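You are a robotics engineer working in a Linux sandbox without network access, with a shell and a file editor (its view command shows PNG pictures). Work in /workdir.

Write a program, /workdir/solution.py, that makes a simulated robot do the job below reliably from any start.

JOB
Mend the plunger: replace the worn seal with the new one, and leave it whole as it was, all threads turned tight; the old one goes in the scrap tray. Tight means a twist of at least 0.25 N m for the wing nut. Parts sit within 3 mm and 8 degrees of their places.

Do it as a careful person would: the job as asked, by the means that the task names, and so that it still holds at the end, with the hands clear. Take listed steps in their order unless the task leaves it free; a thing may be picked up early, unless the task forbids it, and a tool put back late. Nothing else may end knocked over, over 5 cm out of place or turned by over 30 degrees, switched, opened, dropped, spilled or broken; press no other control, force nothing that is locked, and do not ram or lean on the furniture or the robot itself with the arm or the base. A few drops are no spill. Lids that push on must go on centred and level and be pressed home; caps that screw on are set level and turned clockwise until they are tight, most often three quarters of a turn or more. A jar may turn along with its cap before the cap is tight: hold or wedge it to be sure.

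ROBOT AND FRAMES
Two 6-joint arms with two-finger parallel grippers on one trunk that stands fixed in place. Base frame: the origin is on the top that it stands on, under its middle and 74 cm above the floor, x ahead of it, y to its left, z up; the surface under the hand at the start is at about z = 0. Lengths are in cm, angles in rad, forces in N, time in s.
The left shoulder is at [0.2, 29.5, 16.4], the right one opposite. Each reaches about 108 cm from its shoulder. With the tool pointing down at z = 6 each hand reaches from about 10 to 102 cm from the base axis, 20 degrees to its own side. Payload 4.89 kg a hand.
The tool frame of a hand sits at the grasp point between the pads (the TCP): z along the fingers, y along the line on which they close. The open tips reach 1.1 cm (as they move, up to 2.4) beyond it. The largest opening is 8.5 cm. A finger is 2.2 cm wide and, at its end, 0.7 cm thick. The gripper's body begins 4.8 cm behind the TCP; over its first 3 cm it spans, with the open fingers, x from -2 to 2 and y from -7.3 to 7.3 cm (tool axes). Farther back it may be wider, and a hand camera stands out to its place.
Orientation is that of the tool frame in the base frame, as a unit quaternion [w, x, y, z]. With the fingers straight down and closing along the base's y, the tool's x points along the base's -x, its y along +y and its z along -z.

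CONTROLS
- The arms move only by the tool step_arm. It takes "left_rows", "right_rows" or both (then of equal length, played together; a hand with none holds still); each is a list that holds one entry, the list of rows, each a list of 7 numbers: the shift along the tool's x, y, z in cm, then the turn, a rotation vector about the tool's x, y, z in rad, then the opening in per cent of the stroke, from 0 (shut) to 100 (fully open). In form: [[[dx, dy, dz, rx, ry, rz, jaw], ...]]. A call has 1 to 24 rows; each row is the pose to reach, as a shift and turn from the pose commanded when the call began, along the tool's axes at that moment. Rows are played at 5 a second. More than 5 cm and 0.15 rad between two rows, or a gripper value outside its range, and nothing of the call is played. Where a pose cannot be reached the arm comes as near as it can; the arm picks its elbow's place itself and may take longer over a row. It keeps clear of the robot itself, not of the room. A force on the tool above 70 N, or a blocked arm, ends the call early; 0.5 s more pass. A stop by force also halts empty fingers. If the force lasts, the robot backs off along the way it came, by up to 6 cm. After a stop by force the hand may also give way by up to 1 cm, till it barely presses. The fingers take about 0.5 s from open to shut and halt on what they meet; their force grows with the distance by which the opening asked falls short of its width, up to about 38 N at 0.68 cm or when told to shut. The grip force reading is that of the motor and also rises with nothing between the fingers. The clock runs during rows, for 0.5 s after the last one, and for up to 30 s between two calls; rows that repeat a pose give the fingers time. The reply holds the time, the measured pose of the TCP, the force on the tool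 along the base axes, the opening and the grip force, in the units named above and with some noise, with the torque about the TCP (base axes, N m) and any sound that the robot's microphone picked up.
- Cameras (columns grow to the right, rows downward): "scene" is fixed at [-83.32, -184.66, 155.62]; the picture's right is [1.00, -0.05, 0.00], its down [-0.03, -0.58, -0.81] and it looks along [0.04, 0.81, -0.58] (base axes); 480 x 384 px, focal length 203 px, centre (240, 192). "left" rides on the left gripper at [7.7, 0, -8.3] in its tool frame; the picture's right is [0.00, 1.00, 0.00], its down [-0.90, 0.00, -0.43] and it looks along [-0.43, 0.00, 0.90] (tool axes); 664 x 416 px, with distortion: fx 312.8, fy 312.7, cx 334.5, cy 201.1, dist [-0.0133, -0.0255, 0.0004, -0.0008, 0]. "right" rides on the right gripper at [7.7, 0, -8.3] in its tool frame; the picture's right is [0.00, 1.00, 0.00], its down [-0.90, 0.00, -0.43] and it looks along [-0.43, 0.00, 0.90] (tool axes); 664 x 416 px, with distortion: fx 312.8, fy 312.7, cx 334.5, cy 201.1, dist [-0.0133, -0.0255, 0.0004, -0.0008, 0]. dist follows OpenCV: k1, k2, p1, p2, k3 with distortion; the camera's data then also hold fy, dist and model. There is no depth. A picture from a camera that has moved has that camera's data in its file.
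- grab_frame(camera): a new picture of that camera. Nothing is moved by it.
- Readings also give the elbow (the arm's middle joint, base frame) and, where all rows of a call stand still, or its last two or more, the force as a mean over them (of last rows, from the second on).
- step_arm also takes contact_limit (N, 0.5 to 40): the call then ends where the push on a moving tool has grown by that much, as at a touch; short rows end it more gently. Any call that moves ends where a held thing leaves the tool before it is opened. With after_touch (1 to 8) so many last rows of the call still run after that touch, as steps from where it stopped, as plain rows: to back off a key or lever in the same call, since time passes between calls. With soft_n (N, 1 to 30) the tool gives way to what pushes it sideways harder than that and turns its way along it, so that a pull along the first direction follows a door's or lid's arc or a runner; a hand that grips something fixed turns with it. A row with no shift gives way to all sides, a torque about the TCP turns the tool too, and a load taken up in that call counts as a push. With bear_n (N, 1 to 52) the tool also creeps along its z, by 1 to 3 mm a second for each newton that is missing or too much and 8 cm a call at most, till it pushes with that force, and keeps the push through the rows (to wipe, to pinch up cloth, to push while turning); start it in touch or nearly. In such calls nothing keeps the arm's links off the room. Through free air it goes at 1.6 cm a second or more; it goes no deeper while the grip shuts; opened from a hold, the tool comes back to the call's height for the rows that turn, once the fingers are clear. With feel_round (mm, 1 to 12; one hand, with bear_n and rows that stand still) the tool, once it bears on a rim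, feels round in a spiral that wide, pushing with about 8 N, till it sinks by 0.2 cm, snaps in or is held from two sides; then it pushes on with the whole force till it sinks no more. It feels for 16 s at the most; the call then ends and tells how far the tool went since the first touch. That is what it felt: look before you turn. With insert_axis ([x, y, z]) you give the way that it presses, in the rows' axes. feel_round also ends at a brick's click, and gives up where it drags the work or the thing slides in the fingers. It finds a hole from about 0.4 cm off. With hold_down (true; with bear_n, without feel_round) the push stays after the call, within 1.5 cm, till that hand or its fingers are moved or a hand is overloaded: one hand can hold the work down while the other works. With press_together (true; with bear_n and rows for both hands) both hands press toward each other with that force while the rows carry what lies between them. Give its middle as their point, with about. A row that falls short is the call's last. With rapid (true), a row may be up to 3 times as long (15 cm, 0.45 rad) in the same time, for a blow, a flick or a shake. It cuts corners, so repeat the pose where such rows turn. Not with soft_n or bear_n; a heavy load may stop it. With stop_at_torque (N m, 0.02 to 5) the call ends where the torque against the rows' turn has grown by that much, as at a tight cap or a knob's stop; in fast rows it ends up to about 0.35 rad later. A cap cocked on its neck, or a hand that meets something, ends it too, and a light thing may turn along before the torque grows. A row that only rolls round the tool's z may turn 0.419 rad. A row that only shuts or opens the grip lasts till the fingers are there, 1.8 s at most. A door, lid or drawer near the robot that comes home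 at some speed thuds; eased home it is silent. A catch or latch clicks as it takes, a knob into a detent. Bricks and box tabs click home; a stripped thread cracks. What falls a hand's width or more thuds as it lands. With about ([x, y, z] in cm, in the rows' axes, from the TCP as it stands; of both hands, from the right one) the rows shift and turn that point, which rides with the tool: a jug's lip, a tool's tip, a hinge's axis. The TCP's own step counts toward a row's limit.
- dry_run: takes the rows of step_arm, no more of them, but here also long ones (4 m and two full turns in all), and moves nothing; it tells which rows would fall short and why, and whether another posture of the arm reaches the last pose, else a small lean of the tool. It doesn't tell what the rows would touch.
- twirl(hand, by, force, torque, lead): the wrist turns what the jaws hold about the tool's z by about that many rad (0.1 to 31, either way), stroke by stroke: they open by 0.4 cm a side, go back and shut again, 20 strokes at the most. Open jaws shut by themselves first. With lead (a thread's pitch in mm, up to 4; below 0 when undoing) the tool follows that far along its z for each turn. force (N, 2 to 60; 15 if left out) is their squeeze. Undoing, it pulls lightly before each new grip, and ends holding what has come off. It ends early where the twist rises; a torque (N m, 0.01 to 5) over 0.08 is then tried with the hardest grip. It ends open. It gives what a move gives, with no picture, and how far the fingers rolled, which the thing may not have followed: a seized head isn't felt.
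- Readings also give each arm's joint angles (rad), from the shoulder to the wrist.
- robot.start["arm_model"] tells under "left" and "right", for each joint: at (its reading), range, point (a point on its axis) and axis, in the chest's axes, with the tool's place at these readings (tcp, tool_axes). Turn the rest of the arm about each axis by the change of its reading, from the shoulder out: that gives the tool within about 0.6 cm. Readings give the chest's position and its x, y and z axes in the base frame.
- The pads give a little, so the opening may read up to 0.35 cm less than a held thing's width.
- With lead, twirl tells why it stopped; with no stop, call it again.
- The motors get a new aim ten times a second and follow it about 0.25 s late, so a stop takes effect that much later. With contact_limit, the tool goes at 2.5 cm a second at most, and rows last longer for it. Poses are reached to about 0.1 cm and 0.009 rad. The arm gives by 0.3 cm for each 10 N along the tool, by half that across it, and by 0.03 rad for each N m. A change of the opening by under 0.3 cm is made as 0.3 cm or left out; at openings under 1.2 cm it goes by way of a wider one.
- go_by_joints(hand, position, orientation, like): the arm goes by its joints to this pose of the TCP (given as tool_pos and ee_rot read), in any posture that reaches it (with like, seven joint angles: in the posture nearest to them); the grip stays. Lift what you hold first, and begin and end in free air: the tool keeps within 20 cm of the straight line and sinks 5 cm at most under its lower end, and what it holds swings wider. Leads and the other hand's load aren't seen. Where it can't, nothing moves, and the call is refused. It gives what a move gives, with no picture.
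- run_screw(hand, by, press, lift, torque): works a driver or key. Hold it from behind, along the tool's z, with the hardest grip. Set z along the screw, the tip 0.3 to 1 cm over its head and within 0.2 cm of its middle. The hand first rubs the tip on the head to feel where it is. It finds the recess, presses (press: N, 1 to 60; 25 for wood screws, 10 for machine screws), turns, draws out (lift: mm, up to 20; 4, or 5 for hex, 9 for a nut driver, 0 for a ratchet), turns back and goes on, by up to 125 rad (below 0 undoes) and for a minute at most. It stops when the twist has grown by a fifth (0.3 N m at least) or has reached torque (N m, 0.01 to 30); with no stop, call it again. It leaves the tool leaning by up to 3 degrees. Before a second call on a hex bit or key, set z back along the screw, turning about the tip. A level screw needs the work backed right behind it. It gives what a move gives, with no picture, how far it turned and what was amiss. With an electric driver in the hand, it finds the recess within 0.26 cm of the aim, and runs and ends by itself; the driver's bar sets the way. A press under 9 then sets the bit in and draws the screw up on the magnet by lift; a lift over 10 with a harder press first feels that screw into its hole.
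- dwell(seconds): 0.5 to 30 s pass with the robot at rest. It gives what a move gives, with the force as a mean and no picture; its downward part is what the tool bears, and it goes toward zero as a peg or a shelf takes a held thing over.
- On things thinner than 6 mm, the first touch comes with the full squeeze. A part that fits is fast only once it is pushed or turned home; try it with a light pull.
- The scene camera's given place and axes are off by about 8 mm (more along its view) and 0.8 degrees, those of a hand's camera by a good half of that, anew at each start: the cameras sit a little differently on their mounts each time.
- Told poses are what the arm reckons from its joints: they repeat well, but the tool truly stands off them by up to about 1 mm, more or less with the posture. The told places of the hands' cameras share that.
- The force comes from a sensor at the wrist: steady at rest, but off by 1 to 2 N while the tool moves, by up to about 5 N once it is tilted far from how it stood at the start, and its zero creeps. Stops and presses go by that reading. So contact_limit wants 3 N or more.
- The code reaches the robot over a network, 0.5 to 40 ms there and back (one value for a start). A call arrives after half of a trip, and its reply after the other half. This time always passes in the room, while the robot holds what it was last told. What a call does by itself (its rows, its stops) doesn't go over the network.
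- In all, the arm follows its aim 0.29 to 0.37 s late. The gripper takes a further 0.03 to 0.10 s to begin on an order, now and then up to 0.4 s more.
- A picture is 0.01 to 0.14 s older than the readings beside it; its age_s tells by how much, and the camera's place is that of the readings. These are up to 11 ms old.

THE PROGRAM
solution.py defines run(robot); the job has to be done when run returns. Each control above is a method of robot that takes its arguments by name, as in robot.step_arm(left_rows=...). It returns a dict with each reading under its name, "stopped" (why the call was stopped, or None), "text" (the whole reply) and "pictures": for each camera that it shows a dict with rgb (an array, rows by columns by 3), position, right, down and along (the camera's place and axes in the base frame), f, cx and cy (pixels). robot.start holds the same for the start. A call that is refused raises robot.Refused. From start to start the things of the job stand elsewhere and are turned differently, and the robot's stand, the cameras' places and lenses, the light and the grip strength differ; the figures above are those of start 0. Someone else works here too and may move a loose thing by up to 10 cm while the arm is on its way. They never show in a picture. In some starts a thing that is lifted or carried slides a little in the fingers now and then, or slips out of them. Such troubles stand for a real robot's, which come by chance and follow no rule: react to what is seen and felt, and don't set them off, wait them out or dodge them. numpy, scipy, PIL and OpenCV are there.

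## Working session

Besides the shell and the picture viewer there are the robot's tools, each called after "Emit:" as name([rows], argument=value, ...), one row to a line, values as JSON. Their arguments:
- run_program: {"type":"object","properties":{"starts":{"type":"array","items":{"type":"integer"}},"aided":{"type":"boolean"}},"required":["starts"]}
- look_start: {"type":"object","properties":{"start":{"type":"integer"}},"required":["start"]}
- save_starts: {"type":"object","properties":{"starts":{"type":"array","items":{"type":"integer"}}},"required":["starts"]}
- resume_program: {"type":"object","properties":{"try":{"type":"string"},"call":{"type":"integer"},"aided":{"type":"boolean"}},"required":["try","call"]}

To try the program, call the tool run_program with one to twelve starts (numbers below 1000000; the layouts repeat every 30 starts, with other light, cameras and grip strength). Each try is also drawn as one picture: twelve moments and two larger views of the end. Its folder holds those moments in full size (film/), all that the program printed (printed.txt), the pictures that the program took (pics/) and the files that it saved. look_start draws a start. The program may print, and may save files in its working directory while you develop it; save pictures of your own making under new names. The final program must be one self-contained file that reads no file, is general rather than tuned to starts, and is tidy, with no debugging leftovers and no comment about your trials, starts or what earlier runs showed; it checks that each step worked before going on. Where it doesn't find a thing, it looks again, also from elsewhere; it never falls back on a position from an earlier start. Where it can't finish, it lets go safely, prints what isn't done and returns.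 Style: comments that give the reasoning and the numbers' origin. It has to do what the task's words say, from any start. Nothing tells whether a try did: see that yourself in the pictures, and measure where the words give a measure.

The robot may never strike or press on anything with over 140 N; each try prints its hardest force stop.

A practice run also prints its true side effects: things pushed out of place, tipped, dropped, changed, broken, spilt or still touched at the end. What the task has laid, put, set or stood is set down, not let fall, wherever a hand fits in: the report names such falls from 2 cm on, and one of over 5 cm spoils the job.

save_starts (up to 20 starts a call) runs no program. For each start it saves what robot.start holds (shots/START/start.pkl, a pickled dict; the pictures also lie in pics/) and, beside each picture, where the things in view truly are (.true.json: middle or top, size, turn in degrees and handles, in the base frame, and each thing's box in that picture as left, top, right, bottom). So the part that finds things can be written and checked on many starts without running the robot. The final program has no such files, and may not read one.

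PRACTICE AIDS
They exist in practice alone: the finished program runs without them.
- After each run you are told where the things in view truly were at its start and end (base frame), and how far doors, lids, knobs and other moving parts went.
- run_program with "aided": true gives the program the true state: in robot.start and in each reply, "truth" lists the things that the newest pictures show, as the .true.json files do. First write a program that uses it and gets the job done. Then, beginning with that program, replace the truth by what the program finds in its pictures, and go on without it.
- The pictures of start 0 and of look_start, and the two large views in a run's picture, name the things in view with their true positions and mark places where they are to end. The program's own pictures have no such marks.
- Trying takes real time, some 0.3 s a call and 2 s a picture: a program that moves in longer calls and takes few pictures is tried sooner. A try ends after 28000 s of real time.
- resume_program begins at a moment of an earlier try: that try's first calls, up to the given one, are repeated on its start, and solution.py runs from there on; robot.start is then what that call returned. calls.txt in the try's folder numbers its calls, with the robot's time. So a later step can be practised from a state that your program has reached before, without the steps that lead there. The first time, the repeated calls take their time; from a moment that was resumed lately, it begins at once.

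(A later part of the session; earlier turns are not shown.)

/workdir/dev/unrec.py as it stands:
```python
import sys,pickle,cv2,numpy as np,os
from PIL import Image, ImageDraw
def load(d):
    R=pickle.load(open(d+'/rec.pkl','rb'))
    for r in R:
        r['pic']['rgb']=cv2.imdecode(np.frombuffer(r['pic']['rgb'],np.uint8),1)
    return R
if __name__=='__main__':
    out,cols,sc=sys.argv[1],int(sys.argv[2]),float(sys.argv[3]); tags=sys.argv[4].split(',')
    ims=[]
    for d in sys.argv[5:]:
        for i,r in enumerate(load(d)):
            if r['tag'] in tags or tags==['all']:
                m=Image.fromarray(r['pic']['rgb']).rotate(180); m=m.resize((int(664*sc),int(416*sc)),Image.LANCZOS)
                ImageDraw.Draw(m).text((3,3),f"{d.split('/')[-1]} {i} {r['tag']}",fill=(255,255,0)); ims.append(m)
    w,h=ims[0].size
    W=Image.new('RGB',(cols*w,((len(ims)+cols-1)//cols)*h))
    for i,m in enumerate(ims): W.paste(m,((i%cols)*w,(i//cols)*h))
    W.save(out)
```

Emit:
run_program(starts=[16,17,18,21,22,23,24,25,26,27,28,29], aided=true)

```text
start 16: the program ran to its end; ended at 22 s after 18 calls; force stops 0; side effects: none; picture: runs/015_start16/film.png
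truly, at the start (base frame, cm): new seal middle [30.0, -20.9, 0.8], turned -143.0 degrees; brass spacer middle [30.0, -2.0, 8.4], turned -90.0 degrees; seal middle [30.0, -2.0, 10.6], turned -90.0 degrees; follower middle [30.0, -2.0, 11.5], turned -90.0 degrees; wing nut middle [30.0, -2.0, 14.2], turned -90.0 degrees; worn seal middle [30.0, -2.0, 7.4], turned -90.0 degrees; scrap tray top [23.5, 21.4, 0.4], turned -115.0 degrees; leaflet middle [55.7, -12.0, 13.3], turned -94.0 degrees
truly, at the end (base frame, cm): new seal middle [30.0, -20.9, 0.8], turned -143.0 degrees; brass spacer middle [30.0, -2.0, 8.4], turned -90.0 degrees; seal middle [30.0, -2.0, 10.6], turned -90.0 degrees; follower middle [30.0, -2.0, 11.5], turned -90.0 degrees; wing nut middle [30.0, -2.0, 14.2], turned -90.0 degrees; worn seal middle [30.0, -2.0, 7.4], turned -90.0 degrees; scrap tray top [23.5, 21.4, 0.4], turned -115.0 degrees; leaflet middle [55.7, -12.0, 13.3], turned -94.0 degrees

start 17: the program ran to its end; ended at 23 s after 18 calls; force stops 0; side effects: none; picture: runs/015_start17/film.png
truly, at the start (base frame, cm): new seal middle [26.8, -18.5, 0.8], turned -130.0 degrees; brass spacer middle [25.0, -7.0, 8.4], turned -90.0 degrees; seal middle [25.0, -7.0, 10.6], turned -90.0 degrees; follower middle [25.0, -7.0, 11.5], turned -90.0 degrees; wing nut middle [25.0, -7.0, 14.2], turned -90.0 degrees; worn seal middle [25.0, -7.0, 7.4], turned -90.0 degrees; scrap tray top [40.7, 14.9, 0.4], turned -108.0 degrees; leaflet middle [51.6, -23.3, 13.3], turned -99.0 degrees; scrap tray middle [40.7, 14.9, 1.2], turned -108.0 degrees
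truly, at the end (base frame, cm): new seal middle [26.8, -18.5, 0.8], turned -130.0 degrees; brass spacer middle [25.0, -7.0, 8.4], turned -90.0 degrees; seal middle [25.0, -7.0, 10.6], turned -90.0 degrees; follower middle [25.0, -7.0, 11.5], turned -90.0 degrees; wing nut middle [25.0, -7.0, 14.2], turned -90.0 degrees; worn seal middle [25.0, -7.0, 7.4], turned -90.0 degrees; scrap tray top [40.7, 14.9, 0.4], turned -108.0 degrees; leaflet middle [51.6, -23.3, 13.3], turned -99.0 degrees; scrap tray middle [40.7, 14.9, 1.2], turned -108.0 degrees

start 18: the program ran to its end; ended at 21 s after 18 calls; force stops 0; side effects: none; picture: runs/015_start18/film.png
truly, at the start (base frame, cm): new seal middle [20.9, 2.3, 0.8], turned -118.0 degrees; brass spacer middle [30.0, 3.0, 8.4], turned -90.0 degrees; seal middle [30.0, 3.0, 10.6], turned -90.0 degrees; follower middle [30.0, 3.0, 11.5], turned -90.0 degrees; wing nut middle [30.0, 3.0, 14.2], turned -90.0 degrees; worn seal middle [30.0, 3.0, 7.4], turned -90.0 degrees; scrap tray top [26.9, 38.5, 0.4], turned -105.0 degrees; leaflet middle [49.7, -4.1, 13.3], turned -79.0 degrees
truly, at the end (base frame, cm): new seal middle [20.9, 2.3, 0.8], turned -118.0 degrees; brass spacer middle [30.0, 3.0, 8.4], turned -90.0 degrees; seal middle [30.0, 3.0, 10.6], turned -90.0 degrees; follower middle [30.0, 3.0, 11.5], turned -90.0 degrees; wing nut middle [30.0, 3.0, 14.2], turned -90.0 degrees; worn seal middle [30.0, 3.0, 7.4], turned -90.0 degrees; scrap tray top [26.9, 38.5, 0.4], turned -105.0 degrees; leaflet middle [49.7, -4.1, 13.3], turned -79.0 degrees; scrap tray middle [26.9, 38.5, 1.2], turned -105.0 degrees

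start 21: the program ran to its end; ended at 22 s after 18 calls; force stops 0; side effects: none; picture: runs/015_start21/film.png
truly, at the start (base frame, cm): new seal middle [21.1, -23.4, 0.8], turned 28.0 degrees; brass spacer middle [30.0, -12.0, 8.4], turned -90.0 degrees; seal middle [30.0, -12.0, 10.6], turned -90.0 degrees; follower middle [30.0, -12.0, 11.5], turned -90.0 degrees; wing nut middle [30.0, -12.0, 14.2], turned -90.0 degrees; worn seal middle [30.0, -12.0, 7.4], turned -90.0 degrees; scrap tray top [43.1, 22.6, 0.4], turned -88.0 degrees; leaflet middle [48.4, -32.6, 13.3], turned -94.0 degrees
truly, at the end (base frame, cm): new seal middle [21.1, -23.4, 0.8], turned 28.0 degrees; brass spacer middle [30.0, -12.0, 8.4], turned -90.0 degrees; seal middle [30.0, -12.0, 10.6], turned -90.0 degrees; follower middle [30.0, -12.0, 11.5], turned -90.0 degrees; wing nut middle [30.0, -12.0, 14.2], turned -90.0 degrees; worn seal middle [30.0, -12.0, 7.4], turned -90.0 degrees; scrap tray top [43.1, 22.6, 0.4], turned -88.0 degrees; leaflet middle [48.4, -32.6, 13.3], turned -94.0 degrees

start 22: the program ran to its end; ended at 20 s after 18 calls; force stops 0; side effects: none; picture: runs/015_start22/film.png
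truly, at the start (base frame, cm): new seal middle [33.6, -15.6, 0.8], turned -164.0 degrees; brass spacer middle [25.0, 3.0, 8.4], turned -90.0 degrees; seal middle [25.0, 3.0, 10.6], turned -90.0 degrees; follower middle [25.0, 3.0, 11.5], turned -90.0 degrees; wing nut middle [25.0, 3.0, 14.2], turned -90.0 degrees; worn seal middle [25.0, 3.0, 7.4], turned -90.0 degrees; leaflet middle [52.3, -7.5, 13.3], turned -95.0 degrees
truly, at the end (base frame, cm): new seal middle [33.6, -15.6, 0.8], turned -164.0 degrees; brass spacer middle [25.0, 3.0, 8.4], turned -90.0 degrees; seal middle [25.0, 3.0, 10.6], turned -90.0 degrees; follower middle [25.0, 3.0, 11.5], turned -90.0 degrees; wing nut middle [25.0, 3.0, 14.2], turned -90.0 degrees; worn seal middle [25.0, 3.0, 7.4], turned -90.0 degrees; scrap tray top [15.1, 22.0, 0.4], turned -105.0 degrees; leaflet middle [52.3, -7.5, 13.3], turned -95.0 degrees

start 23: the program ran to its end; ended at 23 s after 18 calls; force stops 0; side effects: none; picture: runs/015_start23/film.png
truly, at the start (base frame, cm): brass spacer middle [20.0, -12.0, 8.4], turned -90.0 degrees; seal middle [20.0, -12.0, 10.6], turned -90.0 degrees; follower middle [20.0, -12.0, 11.5], turned -90.0 degrees; wing nut middle [20.0, -12.0, 14.2], turned -90.0 degrees; worn seal middle [20.0, -12.0, 7.4], turned -90.0 degrees; scrap tray top [29.2, -7.2, 0.4], turned 96.0 degrees; leaflet middle [48.7, -25.4, 13.3], turned -93.0 degrees; scrap tray middle [29.2, -7.2, 1.2], turned 96.0 degrees
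truly, at the end (base frame, cm): new seal middle [7.5, -13.5, 0.8], turned -149.0 degrees; brass spacer middle [20.0, -12.0, 8.4], turned -90.0 degrees; seal middle [20.0, -12.0, 10.6], turned -90.0 degrees; follower middle [20.0, -12.0, 11.5], turned -90.0 degrees; wing nut middle [20.0, -12.0, 14.2], turned -90.0 degrees; worn seal middle [20.0, -12.0, 7.4], turned -90.0 degrees; scrap tray top [29.2, -7.2, 0.4], turned 96.0 degrees; scrap tray middle [29.2, -7.2, 1.2], turned 96.0 degrees; leaflet middle [48.7, -25.4, 13.3], turned -93.0 degrees

start 24: the program ran to its end; ended at 22 s after 18 calls; force stops 0; side effects: none; picture: runs/015_start24/film.png
truly, at the start (base frame, cm): brass spacer middle [30.0, -12.0, 8.4], turned -90.0 degrees; seal middle [30.0, -12.0, 10.6], turned -90.0 degrees; worn seal middle [30.0, -12.0, 7.4], turned -90.0 degrees; scrap tray top [43.1, 21.7, 0.4], turned -81.0 degrees; leaflet middle [49.9, -20.8, 13.3], turned -84.0 degrees; scrap tray middle [43.1, 21.7, 1.2], turned -81.0 degrees
truly, at the end (base frame, cm): new seal middle [22.0, -10.1, 0.8], turned 36.0 degrees; brass spacer middle [30.0, -12.0, 8.4], turned -90.0 degrees; seal middle [30.0, -12.0, 10.6], turned -90.0 degrees; follower middle [30.0, -12.0, 11.5], turned -90.0 degrees; wing nut middle [30.0, -12.0, 14.2], turned -90.0 degrees; worn seal middle [30.0, -12.0, 7.4], turned -90.0 degrees; scrap tray top [43.1, 21.7, 0.4], turned -81.0 degrees; leaflet middle [49.9, -20.8, 13.3], turned -84.0 degrees; scrap tray middle [43.1, 21.7, 1.2], turned -81.0 degrees

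start 25: the program ran to its end; ended at 22 s after 18 calls; force stops 0; side effects: none; picture: runs/015_start25/film.png
truly, at the start (base frame, cm): new seal middle [34.1, -4.8, 0.8], turned 98.0 degrees; leaflet middle [49.4, -32.0, 13.3], turned -99.0 degrees
truly, at the end (base frame, cm): new seal middle [34.1, -4.8, 0.8], turned 98.0 degrees; seal middle [25.0, -7.0, 10.6], turned -90.0 degrees; follower middle [25.0, -7.0, 11.5], turned -90.0 degrees; wing nut middle [25.0, -7.0, 14.2], turned -90.0 degrees; worn seal middle [25.0, -7.0, 7.4], turned -90.0 degrees; scrap tray top [27.1, 11.9, 0.4], turned -69.0 degrees; scrap tray middle [27.1, 11.9, 1.2], turned -69.0 degrees; leaflet middle [49.4, -32.0, 13.3], turned -99.0 degrees

start 26: the program ran to its end; ended at 21 s after 18 calls; force stops 0; side effects: none; picture: runs/015_start26/film.png
truly, at the start (base frame, cm): new seal middle [36.8, 9.6, 0.8], turned 1.0 degrees; brass spacer middle [30.0, 3.0, 8.4], turned -90.0 degrees; seal middle [30.0, 3.0, 10.6], turned -90.0 degrees; follower middle [30.0, 3.0, 11.5], turned -90.0 degrees; wing nut middle [30.0, 3.0, 14.2], turned -90.0 degrees; worn seal middle [30.0, 3.0, 7.4], turned -90.0 degrees; scrap tray top [34.2, 29.4, 0.4], turned -53.0 degrees; leaflet middle [56.9, -17.8, 13.3], turned -97.0 degrees; scrap tray middle [34.2, 29.4, 1.2], turned -53.0 degrees
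truly, at the end (base frame, cm): new seal middle [36.8, 9.6, 0.8], turned 1.0 degrees; brass spacer middle [30.0, 3.0, 8.4], turned -90.0 degrees; seal middle [30.0, 3.0, 10.6], turned -90.0 degrees; follower middle [30.0, 3.0, 11.5], turned -90.0 degrees; wing nut middle [30.0, 3.0, 14.2], turned -90.0 degrees; worn seal middle [30.0, 3.0, 7.4], turned -90.0 degrees; scrap tray top [34.2, 29.4, 0.4], turned -53.0 degrees; scrap tray middle [34.2, 29.4, 1.2], turned -53.0 degrees; leaflet middle [56.9, -17.8, 13.3], turned -97.0 degrees

start 27: the program ran to its end; ended at 21 s after 18 calls; force stops 0; side effects: none; picture: runs/015_start27/film.png
truly, at the start (base frame, cm): new seal middle [17.4, -11.5, 0.8], turned 166.0 degrees; scrap tray top [39.2, 16.1, 0.4], turned -54.0 degrees; leaflet middle [51.8, -20.4, 13.3], turned -77.0 degrees; scrap tray middle [39.2, 16.1, 1.2], turned -54.0 degrees
truly, at the end (base frame, cm): new seal middle [17.4, -11.5, 0.8], turned 166.0 degrees; brass spacer middle [25.0, -2.0, 8.4], turned -90.0 degrees; seal middle [25.0, -2.0, 10.6], turned -90.0 degrees; follower middle [25.0, -2.0, 11.5], turned -90.0 degrees; wing nut middle [25.0, -2.0, 14.2], turned -90.0 degrees; worn seal middle [25.0, -2.0, 7.4], turned -90.0 degrees; scrap tray top [39.2, 16.1, 0.4], turned -54.0 degrees; leaflet middle [51.8, -20.4, 13.3], turned -77.0 degrees; scrap tray middle [39.2, 16.1, 1.2], turned -54.0 degrees

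start 28: the program ran to its end; ended at 21 s after 18 calls; force stops 0; side effects: none; picture: runs/015_start28/film.png
truly, at the start (base frame, cm): scrap tray top [21.2, 31.9, 0.4], turned -98.0 degrees; leaflet middle [44.1, -22.1, 13.3], turned -72.0 degrees
truly, at the end (base frame, cm): new seal middle [10.1, -2.9, 0.8], turned -126.0 degrees; brass spacer middle [20.0, -2.0, 8.4], turned -90.0 degrees; seal middle [20.0, -2.0, 10.6], turned -90.0 degrees; follower middle [20.0, -2.0, 11.5], turned -90.0 degrees; wing nut middle [20.0, -2.0, 14.2], turned -90.0 degrees; worn seal middle [20.0, -2.0, 7.4], turned -90.0 degrees; scrap tray top [21.2, 31.9, 0.4], turned -98.0 degrees; leaflet middle [44.1, -22.1, 13.3], turned -72.0 degrees; scrap tray middle [21.2, 31.9, 1.2], turned -98.0 degrees

start 29: the program ran to its end; ended at 20 s after 18 calls; force stops 0; side effects: none; picture: runs/015_start29/film.png
truly, at the start (base frame, cm): new seal middle [17.3, -10.2, 0.8], turned -30.0 degrees; brass spacer middle [30.0, 3.0, 8.4], turned -90.0 degrees; seal middle [30.0, 3.0, 10.6], turned -90.0 degrees; follower middle [30.0, 3.0, 11.5], turned -90.0 degrees; wing nut middle [30.0, 3.0, 14.2], turned -90.0 degrees; worn seal middle [30.0, 3.0, 7.4], turned -90.0 degrees; scrap tray top [24.7, 21.8, 0.4], turned -104.0 degrees; leaflet middle [60.0, -9.0, 13.3], turned -91.0 degrees
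truly, at the end (base frame, cm): new seal middle [17.3, -10.2, 0.8], turned -30.0 degrees; brass spacer middle [30.0, 3.0, 8.4], turned -90.0 degrees; seal middle [30.0, 3.0, 10.6], turned -90.0 degrees; follower middle [30.0, 3.0, 11.5], turned -90.0 degrees; wing nut middle [30.0, 3.0, 14.2], turned -90.0 degrees; worn seal middle [30.0, 3.0, 7.4], turned -90.0 degrees; scrap tray top [24.7, 21.8, 0.4], turned -104.0 degrees; scrap tray middle [24.7, 21.8, 1.2], turned -104.0 degrees; leaflet middle [60.0, -9.0, 13.3], turned -91.0 degrees
```

```bash
cd /workdir; mkdir -p data; for d in runs/013_* runs/014_* runs/015_*; do s=${d##*start}; mkdir -p data/c$s; cp $d/rec.pkl data/c$s/; done; python dev/unrec.py m.png 5 0.6 survey $(for i in $(seq 0 29); do echo data/c$i; done)
```

```text
(no output)
```

View /workdir/m.png

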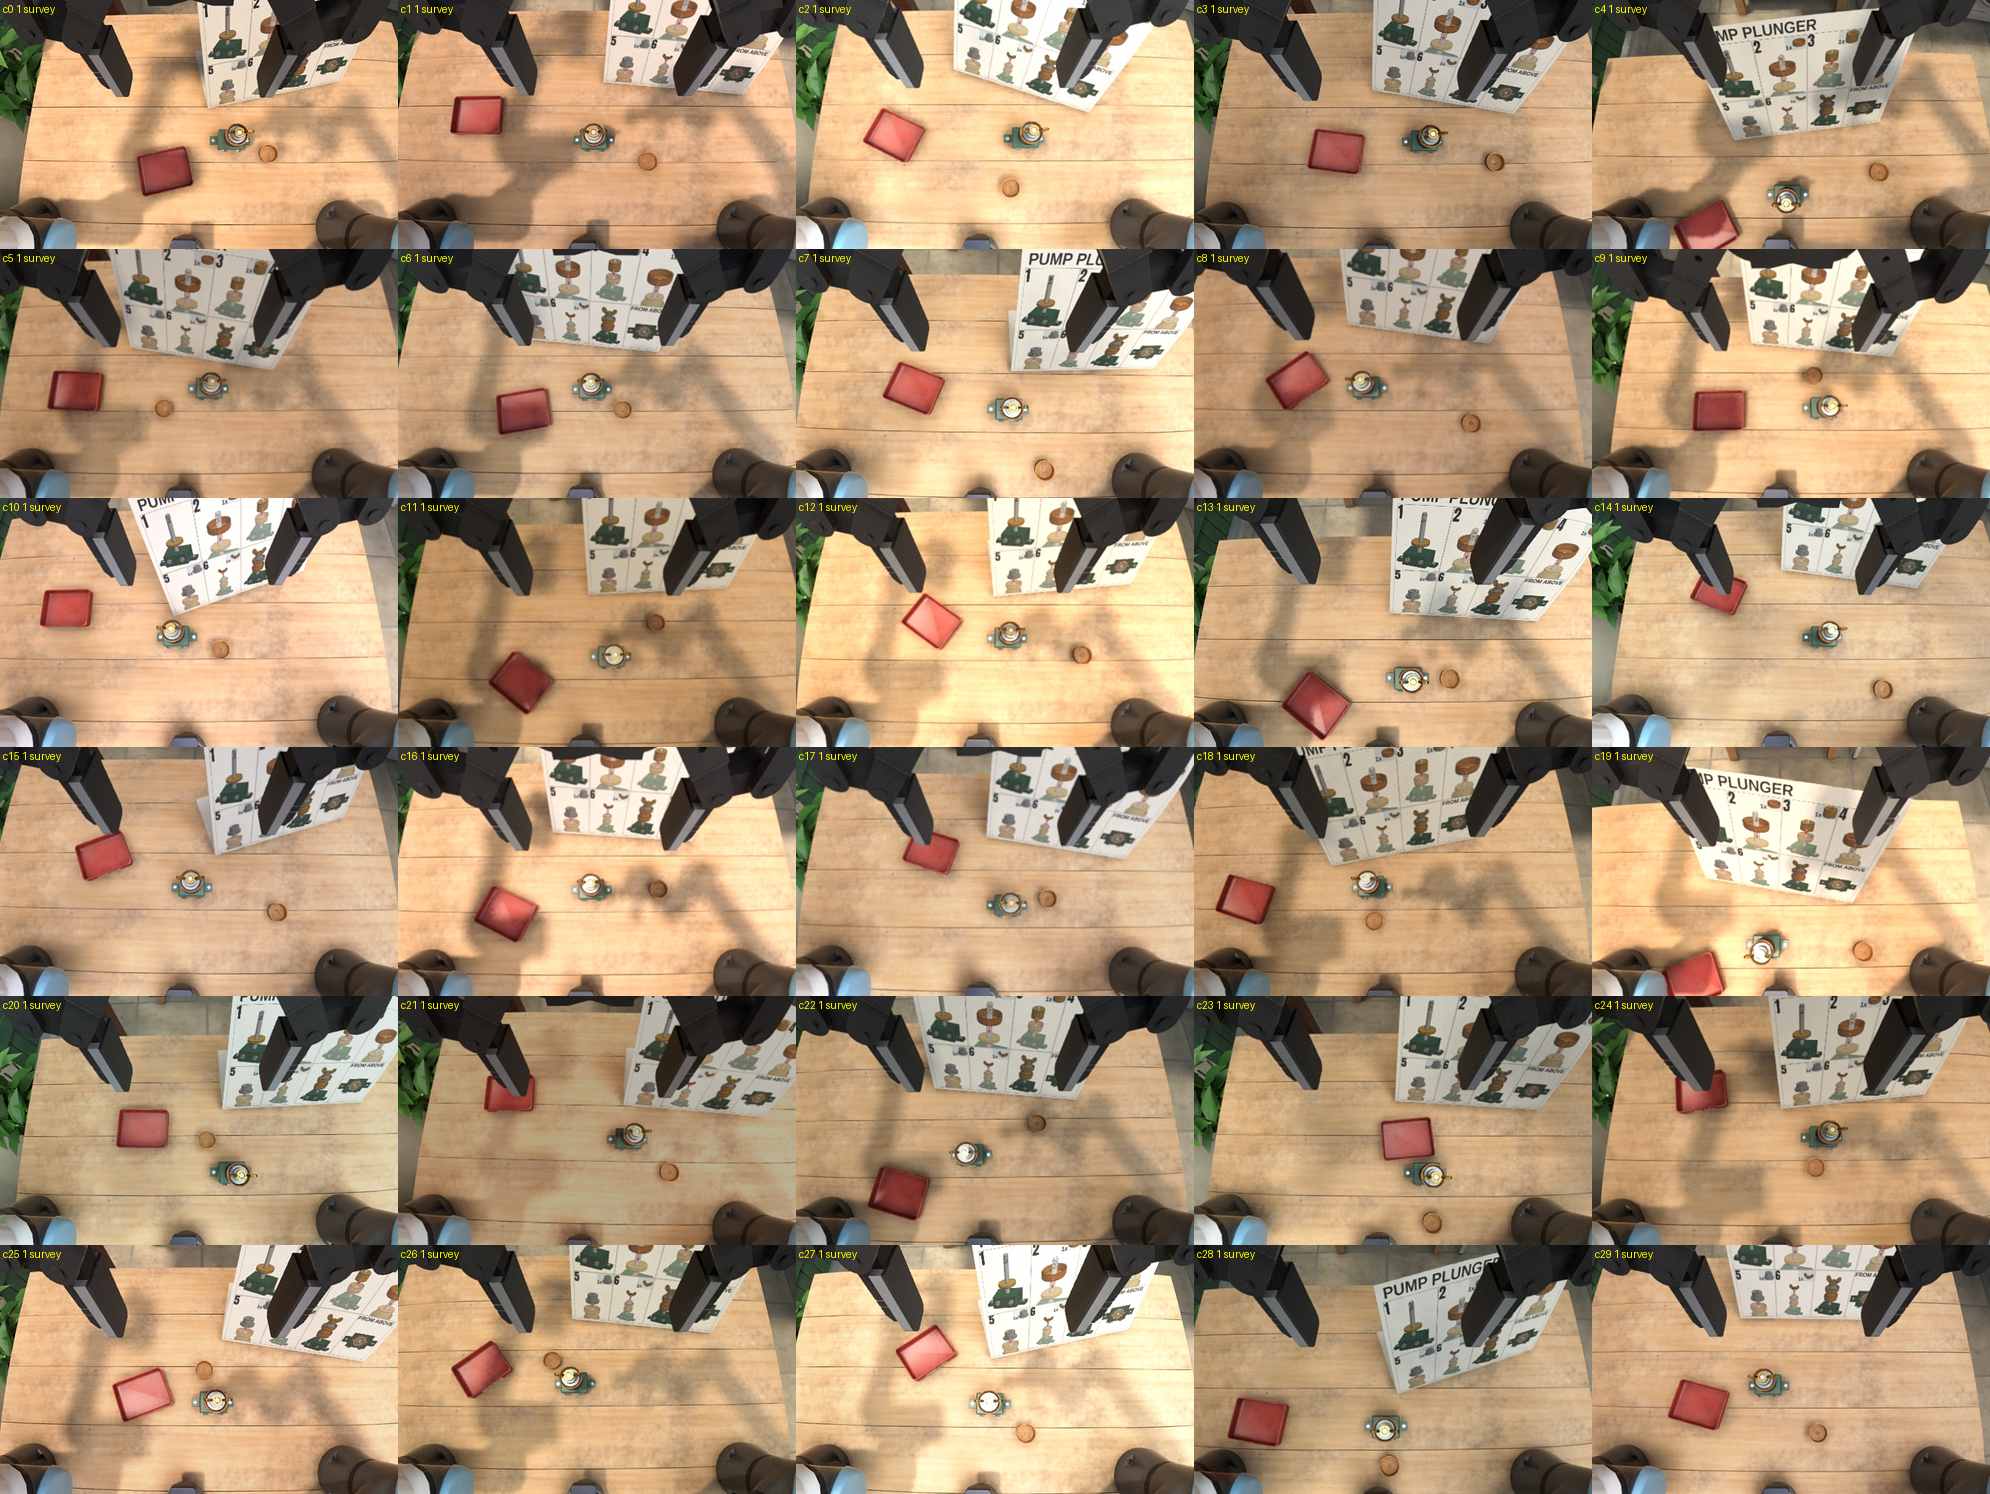

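```bash
cd /workdir; ls runs/008_start3/pics | head -50 | tr '\n' ' '; python - <<'E'
import sys; sys.path.insert(0,'dev')
from unrec import load
import numpy as np, cv2
np.set_printoptions(precision=3,suppress=True)
T=[]
for s in (0,2,9,11,19,21):
    R=load(f'data/c{s}')
    r=R[3]; p=r['pic']
    print(s, r['rot'].T@(p['position']-r['pos']), r['rot'].T@p['along'], r['rot'].T@p['right'])
    row=[]
    for i in (3,4,5,7):
        r=R[i]; p=r['pic']
        t={t['name']:t for t in r['truth']}
        c=np.array(t['new seal' if i==7 else 'follower']['centre'])-p['position']
        u=int(p['cx']+p['f']*c@p['right']/(c@p['along'])); v=int(p['cy']+p['f']*c@p['down']/(c@p['along']))
        h=40 if i==7 else 70
        row.append(cv2.resize(p['rgb'][v-h:v+h,u-h:u+h][::-1,::-1],(320,320),interpolation=cv2.INTER_CUBIC))
    T.append(np.vstack(row))
cv2.imwrite('m.png',np.hstack(T)[...,::-1])
E
```

```text
117_right.json 117_right.png 121_right.json 121_right.png 129_right.json 129_right.png 135_right.json 135_right.png 142_right.json 142_right.png 146_right.json 146_right.png 153_right.json 153_right.png 160_right.json 160_right.png 167_right.json 167_right.png 170_right.json 170_right.png 178_right.json 178_right.png 185_right.json 185_right.png 191_right.json 191_right.png 194_right.json 194_right.png 202_right.json 202_right.png 209_right.json 209_right.png 215_right.json 215_right.png 218_right.json 218_right.png 0 [ 7.637  0.098 -8.275] [-0.432  0.002  0.902] [ 0.001  1.    -0.002]
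2 [ 7.747  0.045 -8.284] [-0.431 -0.002  0.902] [-0.001  1.     0.002]
9 [ 7.55  -0.081 -8.04 ] [-0.428  0.001  0.904] [ 0.002  1.    -0.   ]
11 [ 7.703  0.091 -8.309] [-0.432 -0.     0.902] [0. 1. 0.]
19 [ 7.647 -0.057 -8.295] [-0.43  -0.002  0.903] [-0.     1.     0.002]
21 [ 7.684 -0.086 -8.265] [-0.43  -0.001  0.903] [-0.001  1.     0.   ]
```

View /workdir/m.png

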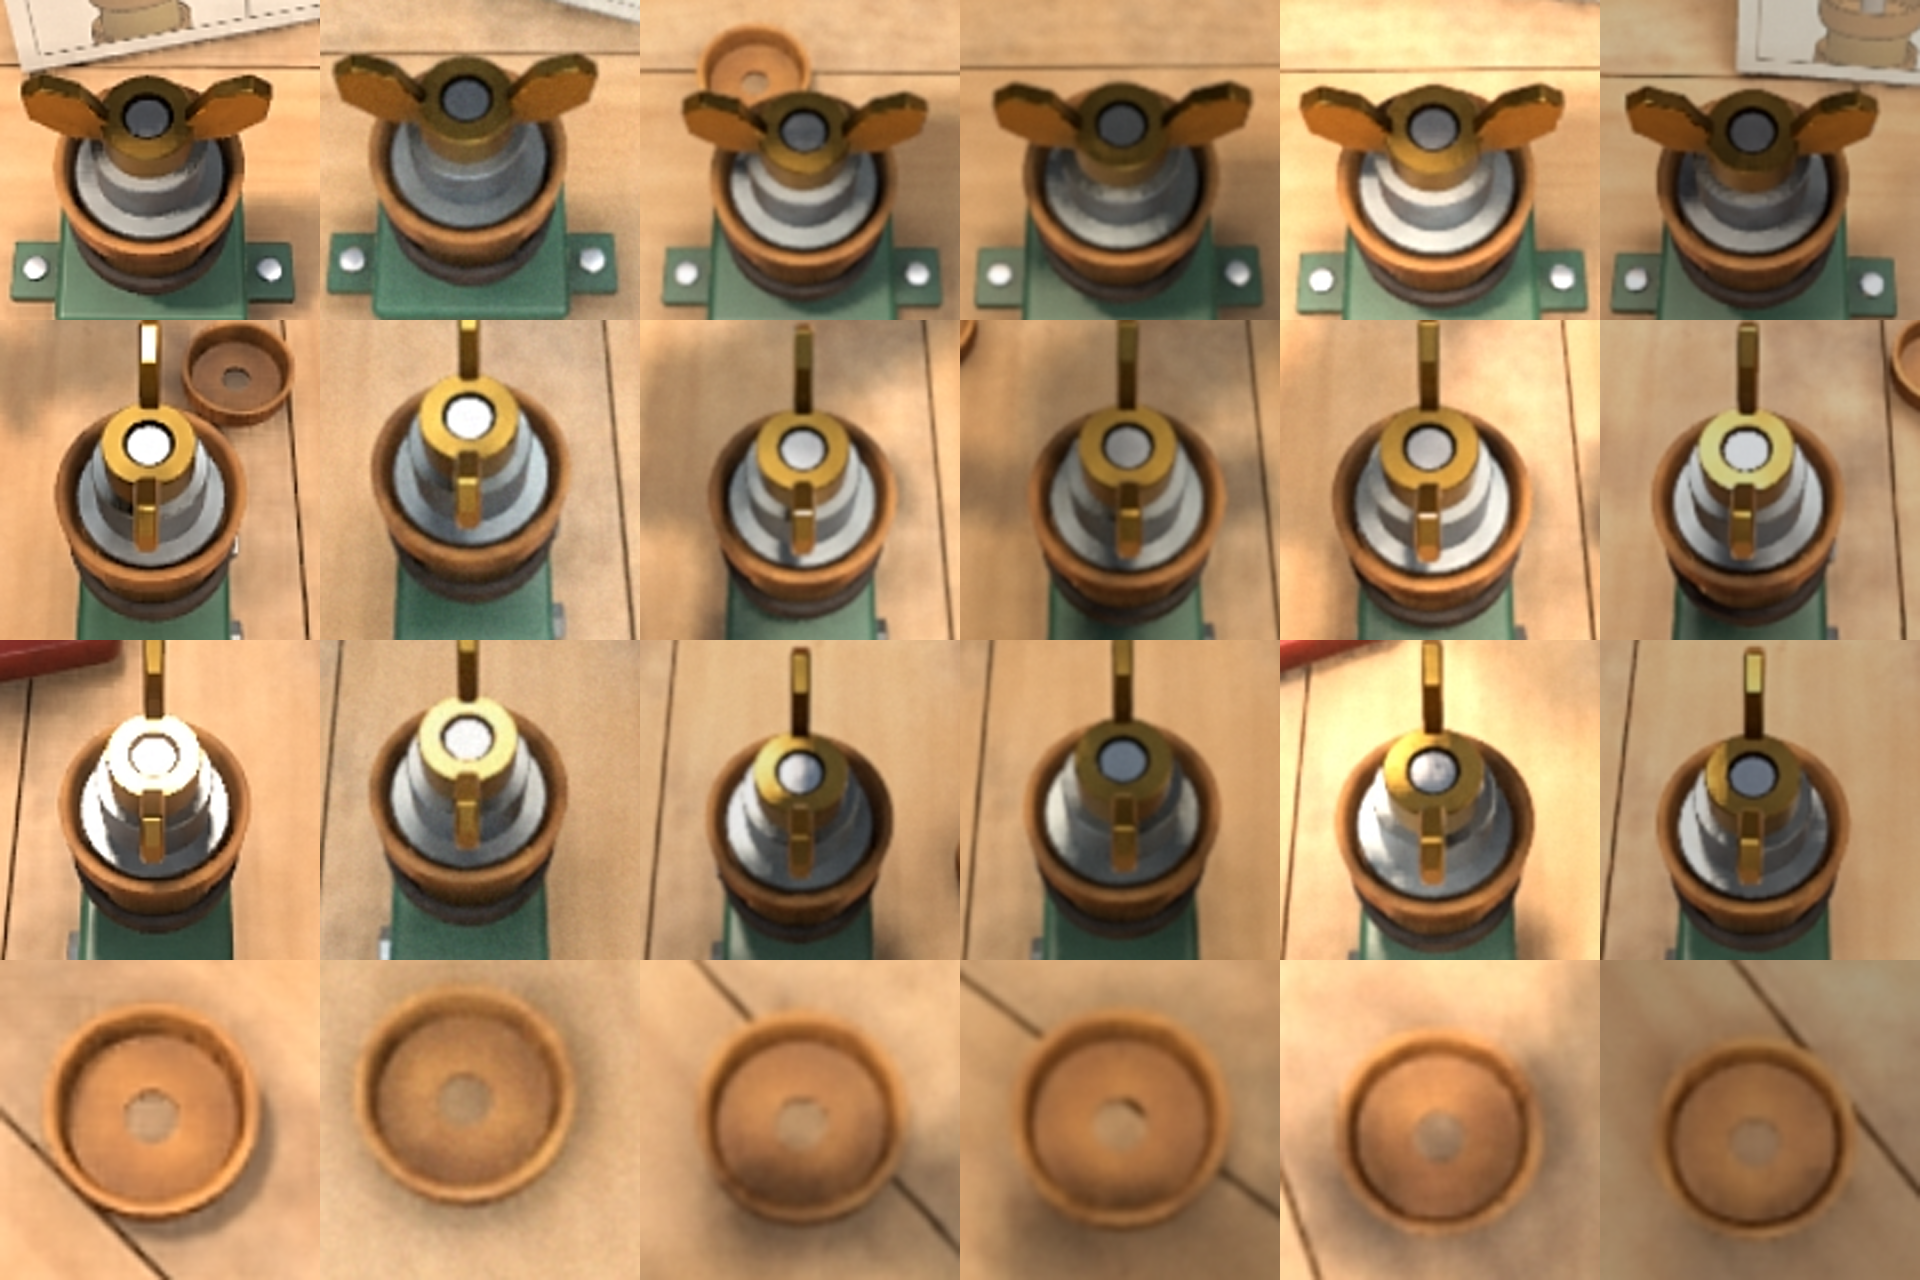

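```bash
cd /workdir; python - <<'E'
import sys; sys.path.insert(0,'dev')
from unrec import load
import numpy as np, cv2
def proj(p,P):
    c=np.array(P,float)-p['position']; return np.stack([p['cx']+p['f']*(c@p['right'])/(c@p['along']), p['cy']+p['f']*(c@p['down'])/(c@p['along'])],-1)
T=[]
for s,i in ((4,4),(4,5),(19,6),(28,5)):
    r=load(f'data/c{s}')[i]; p=r['pic']; im=p['rgb'].copy()
    a=np.linspace(0,2*np.pi,40)
    for z,col in ((0,(0,255,0)),(5,(255,255,0)),(10,(255,0,0)),(15,(0,255,255))):
        uv=proj(p,np.c_[4*np.cos(a),4*np.sin(a),z+0*a]); cv2.polylines(im,[uv.astype(np.int32)],True,col,1)
    T.append(im[::-1,::-1])
cv2.imwrite('m.png',np.vstack([np.hstack(T[:2]),np.hstack(T[2:])])[...,::-1])
E
```

```text
(no output)
```

View /workdir/m.png

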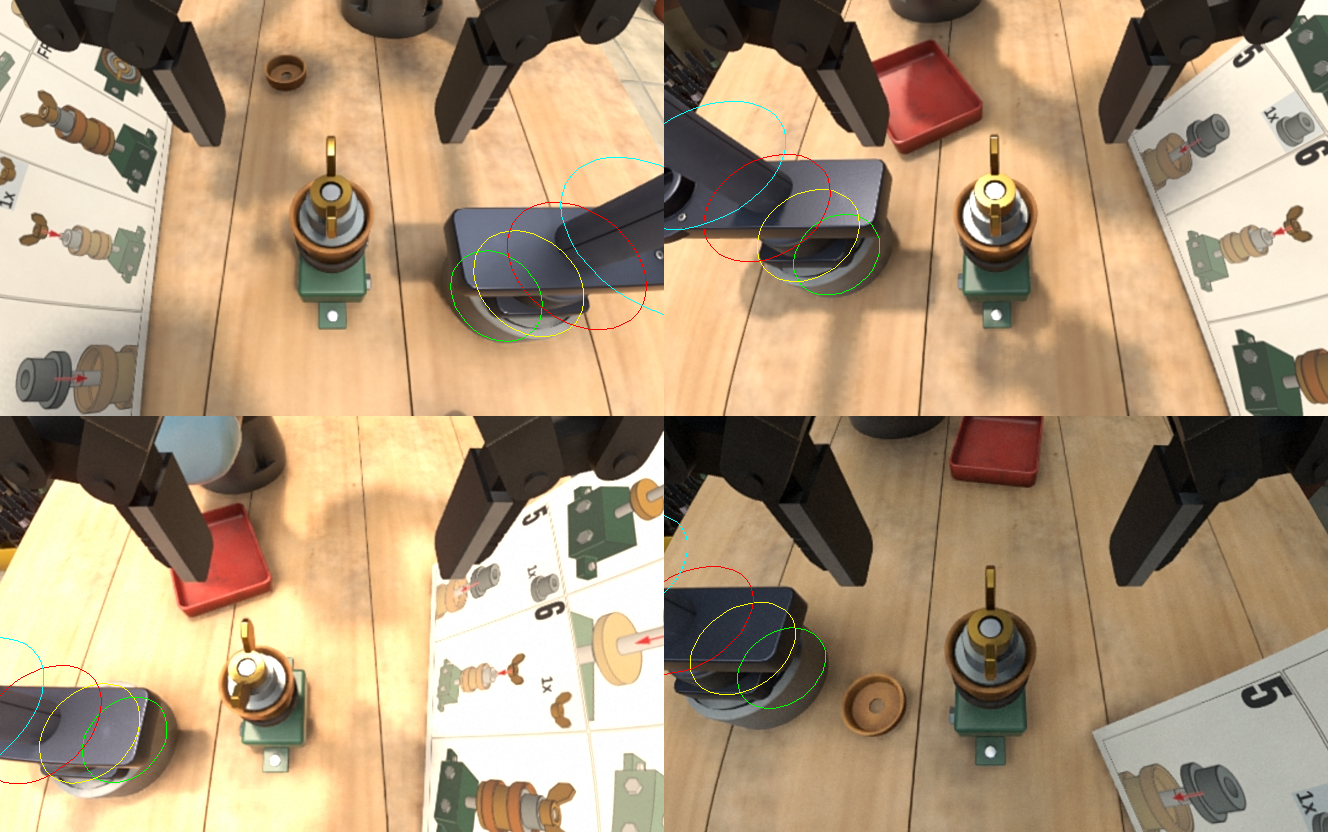

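```bash
cd /workdir; python - <<'E'
import sys; sys.path.insert(0,'dev')
from unrec import load
import numpy as np, cv2
np.set_printoptions(precision=2,suppress=True)
R=load('data/c4')
def ray(p,u,v):
    u,v=663-u,415-v
    x,y=cv2.undistortPoints(np.array([[[u,v]]],float),np.array([[p['f'],0,p['cx']],[0,p['fy'],p['cy']],[0,0,1]]),p['dist'])[0,0]
    d=p['right']*x+p['down']*y+p['along']; return p['position'],d/np.linalg.norm(d)
def tri(a,b):
    A=np.zeros((3,3));B=np.zeros(3)
    for c,d in (a,b): M=np.eye(3)-np.outer(d,d);A+=M;B+=M@c
    return np.linalg.solve(A,B)
print(tri(ray(R[4]['pic'],454,210),ray(R[5]['pic'],211,227)), tri(ray(R[4]['pic'],465,288),ray(R[5]['pic'],216,159)))
print(tri(ray(R[4]['pic'],558,245),ray(R[5]['pic'],127,190)))
c,d=ray(R[4]['pic'],664,182);print(c-d*c[1]/d[1]); c,d=ray(R[5]['pic'],0,100);print(c-d*c[1]/d[1])
import pickle
s=pickle.load(open('shots/4/start.pkl','rb')); p=s['pictures']['scene']
def proj(p,P):
    c=np.array(P,float)-p['position']; return p['cx']+p['f']*(c@p['right'])/(c@p['along']), p['cy']+p['f']*(c@p['down'])/(c@p['along'])
T=[]
for k in (4,19,28,0,7,23):
    s=pickle.load(open(f'shots/{k}/start.pkl','rb')); p=s['pictures']['scene']
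    u,v=map(int,proj(p,[0,0,15])); h=45
    im=cv2.copyMakeBorder(p['rgb'],h,h,h,h,0)[v:v+2*h,u:u+2*h]
    T.append(cv2.resize(im,(330,330),interpolation=cv2.INTER_CUBIC))
cv2.imwrite('m.png',np.hstack(T)[...,::-1])
E
```

```text
[ 7.77 -2.46 11.66] [ 7.71  2.17 11.82]
[ 2.36 -0.11 12.01]
[ 2.66  0.   19.14]
[ 1.02  0.   19.39]
```

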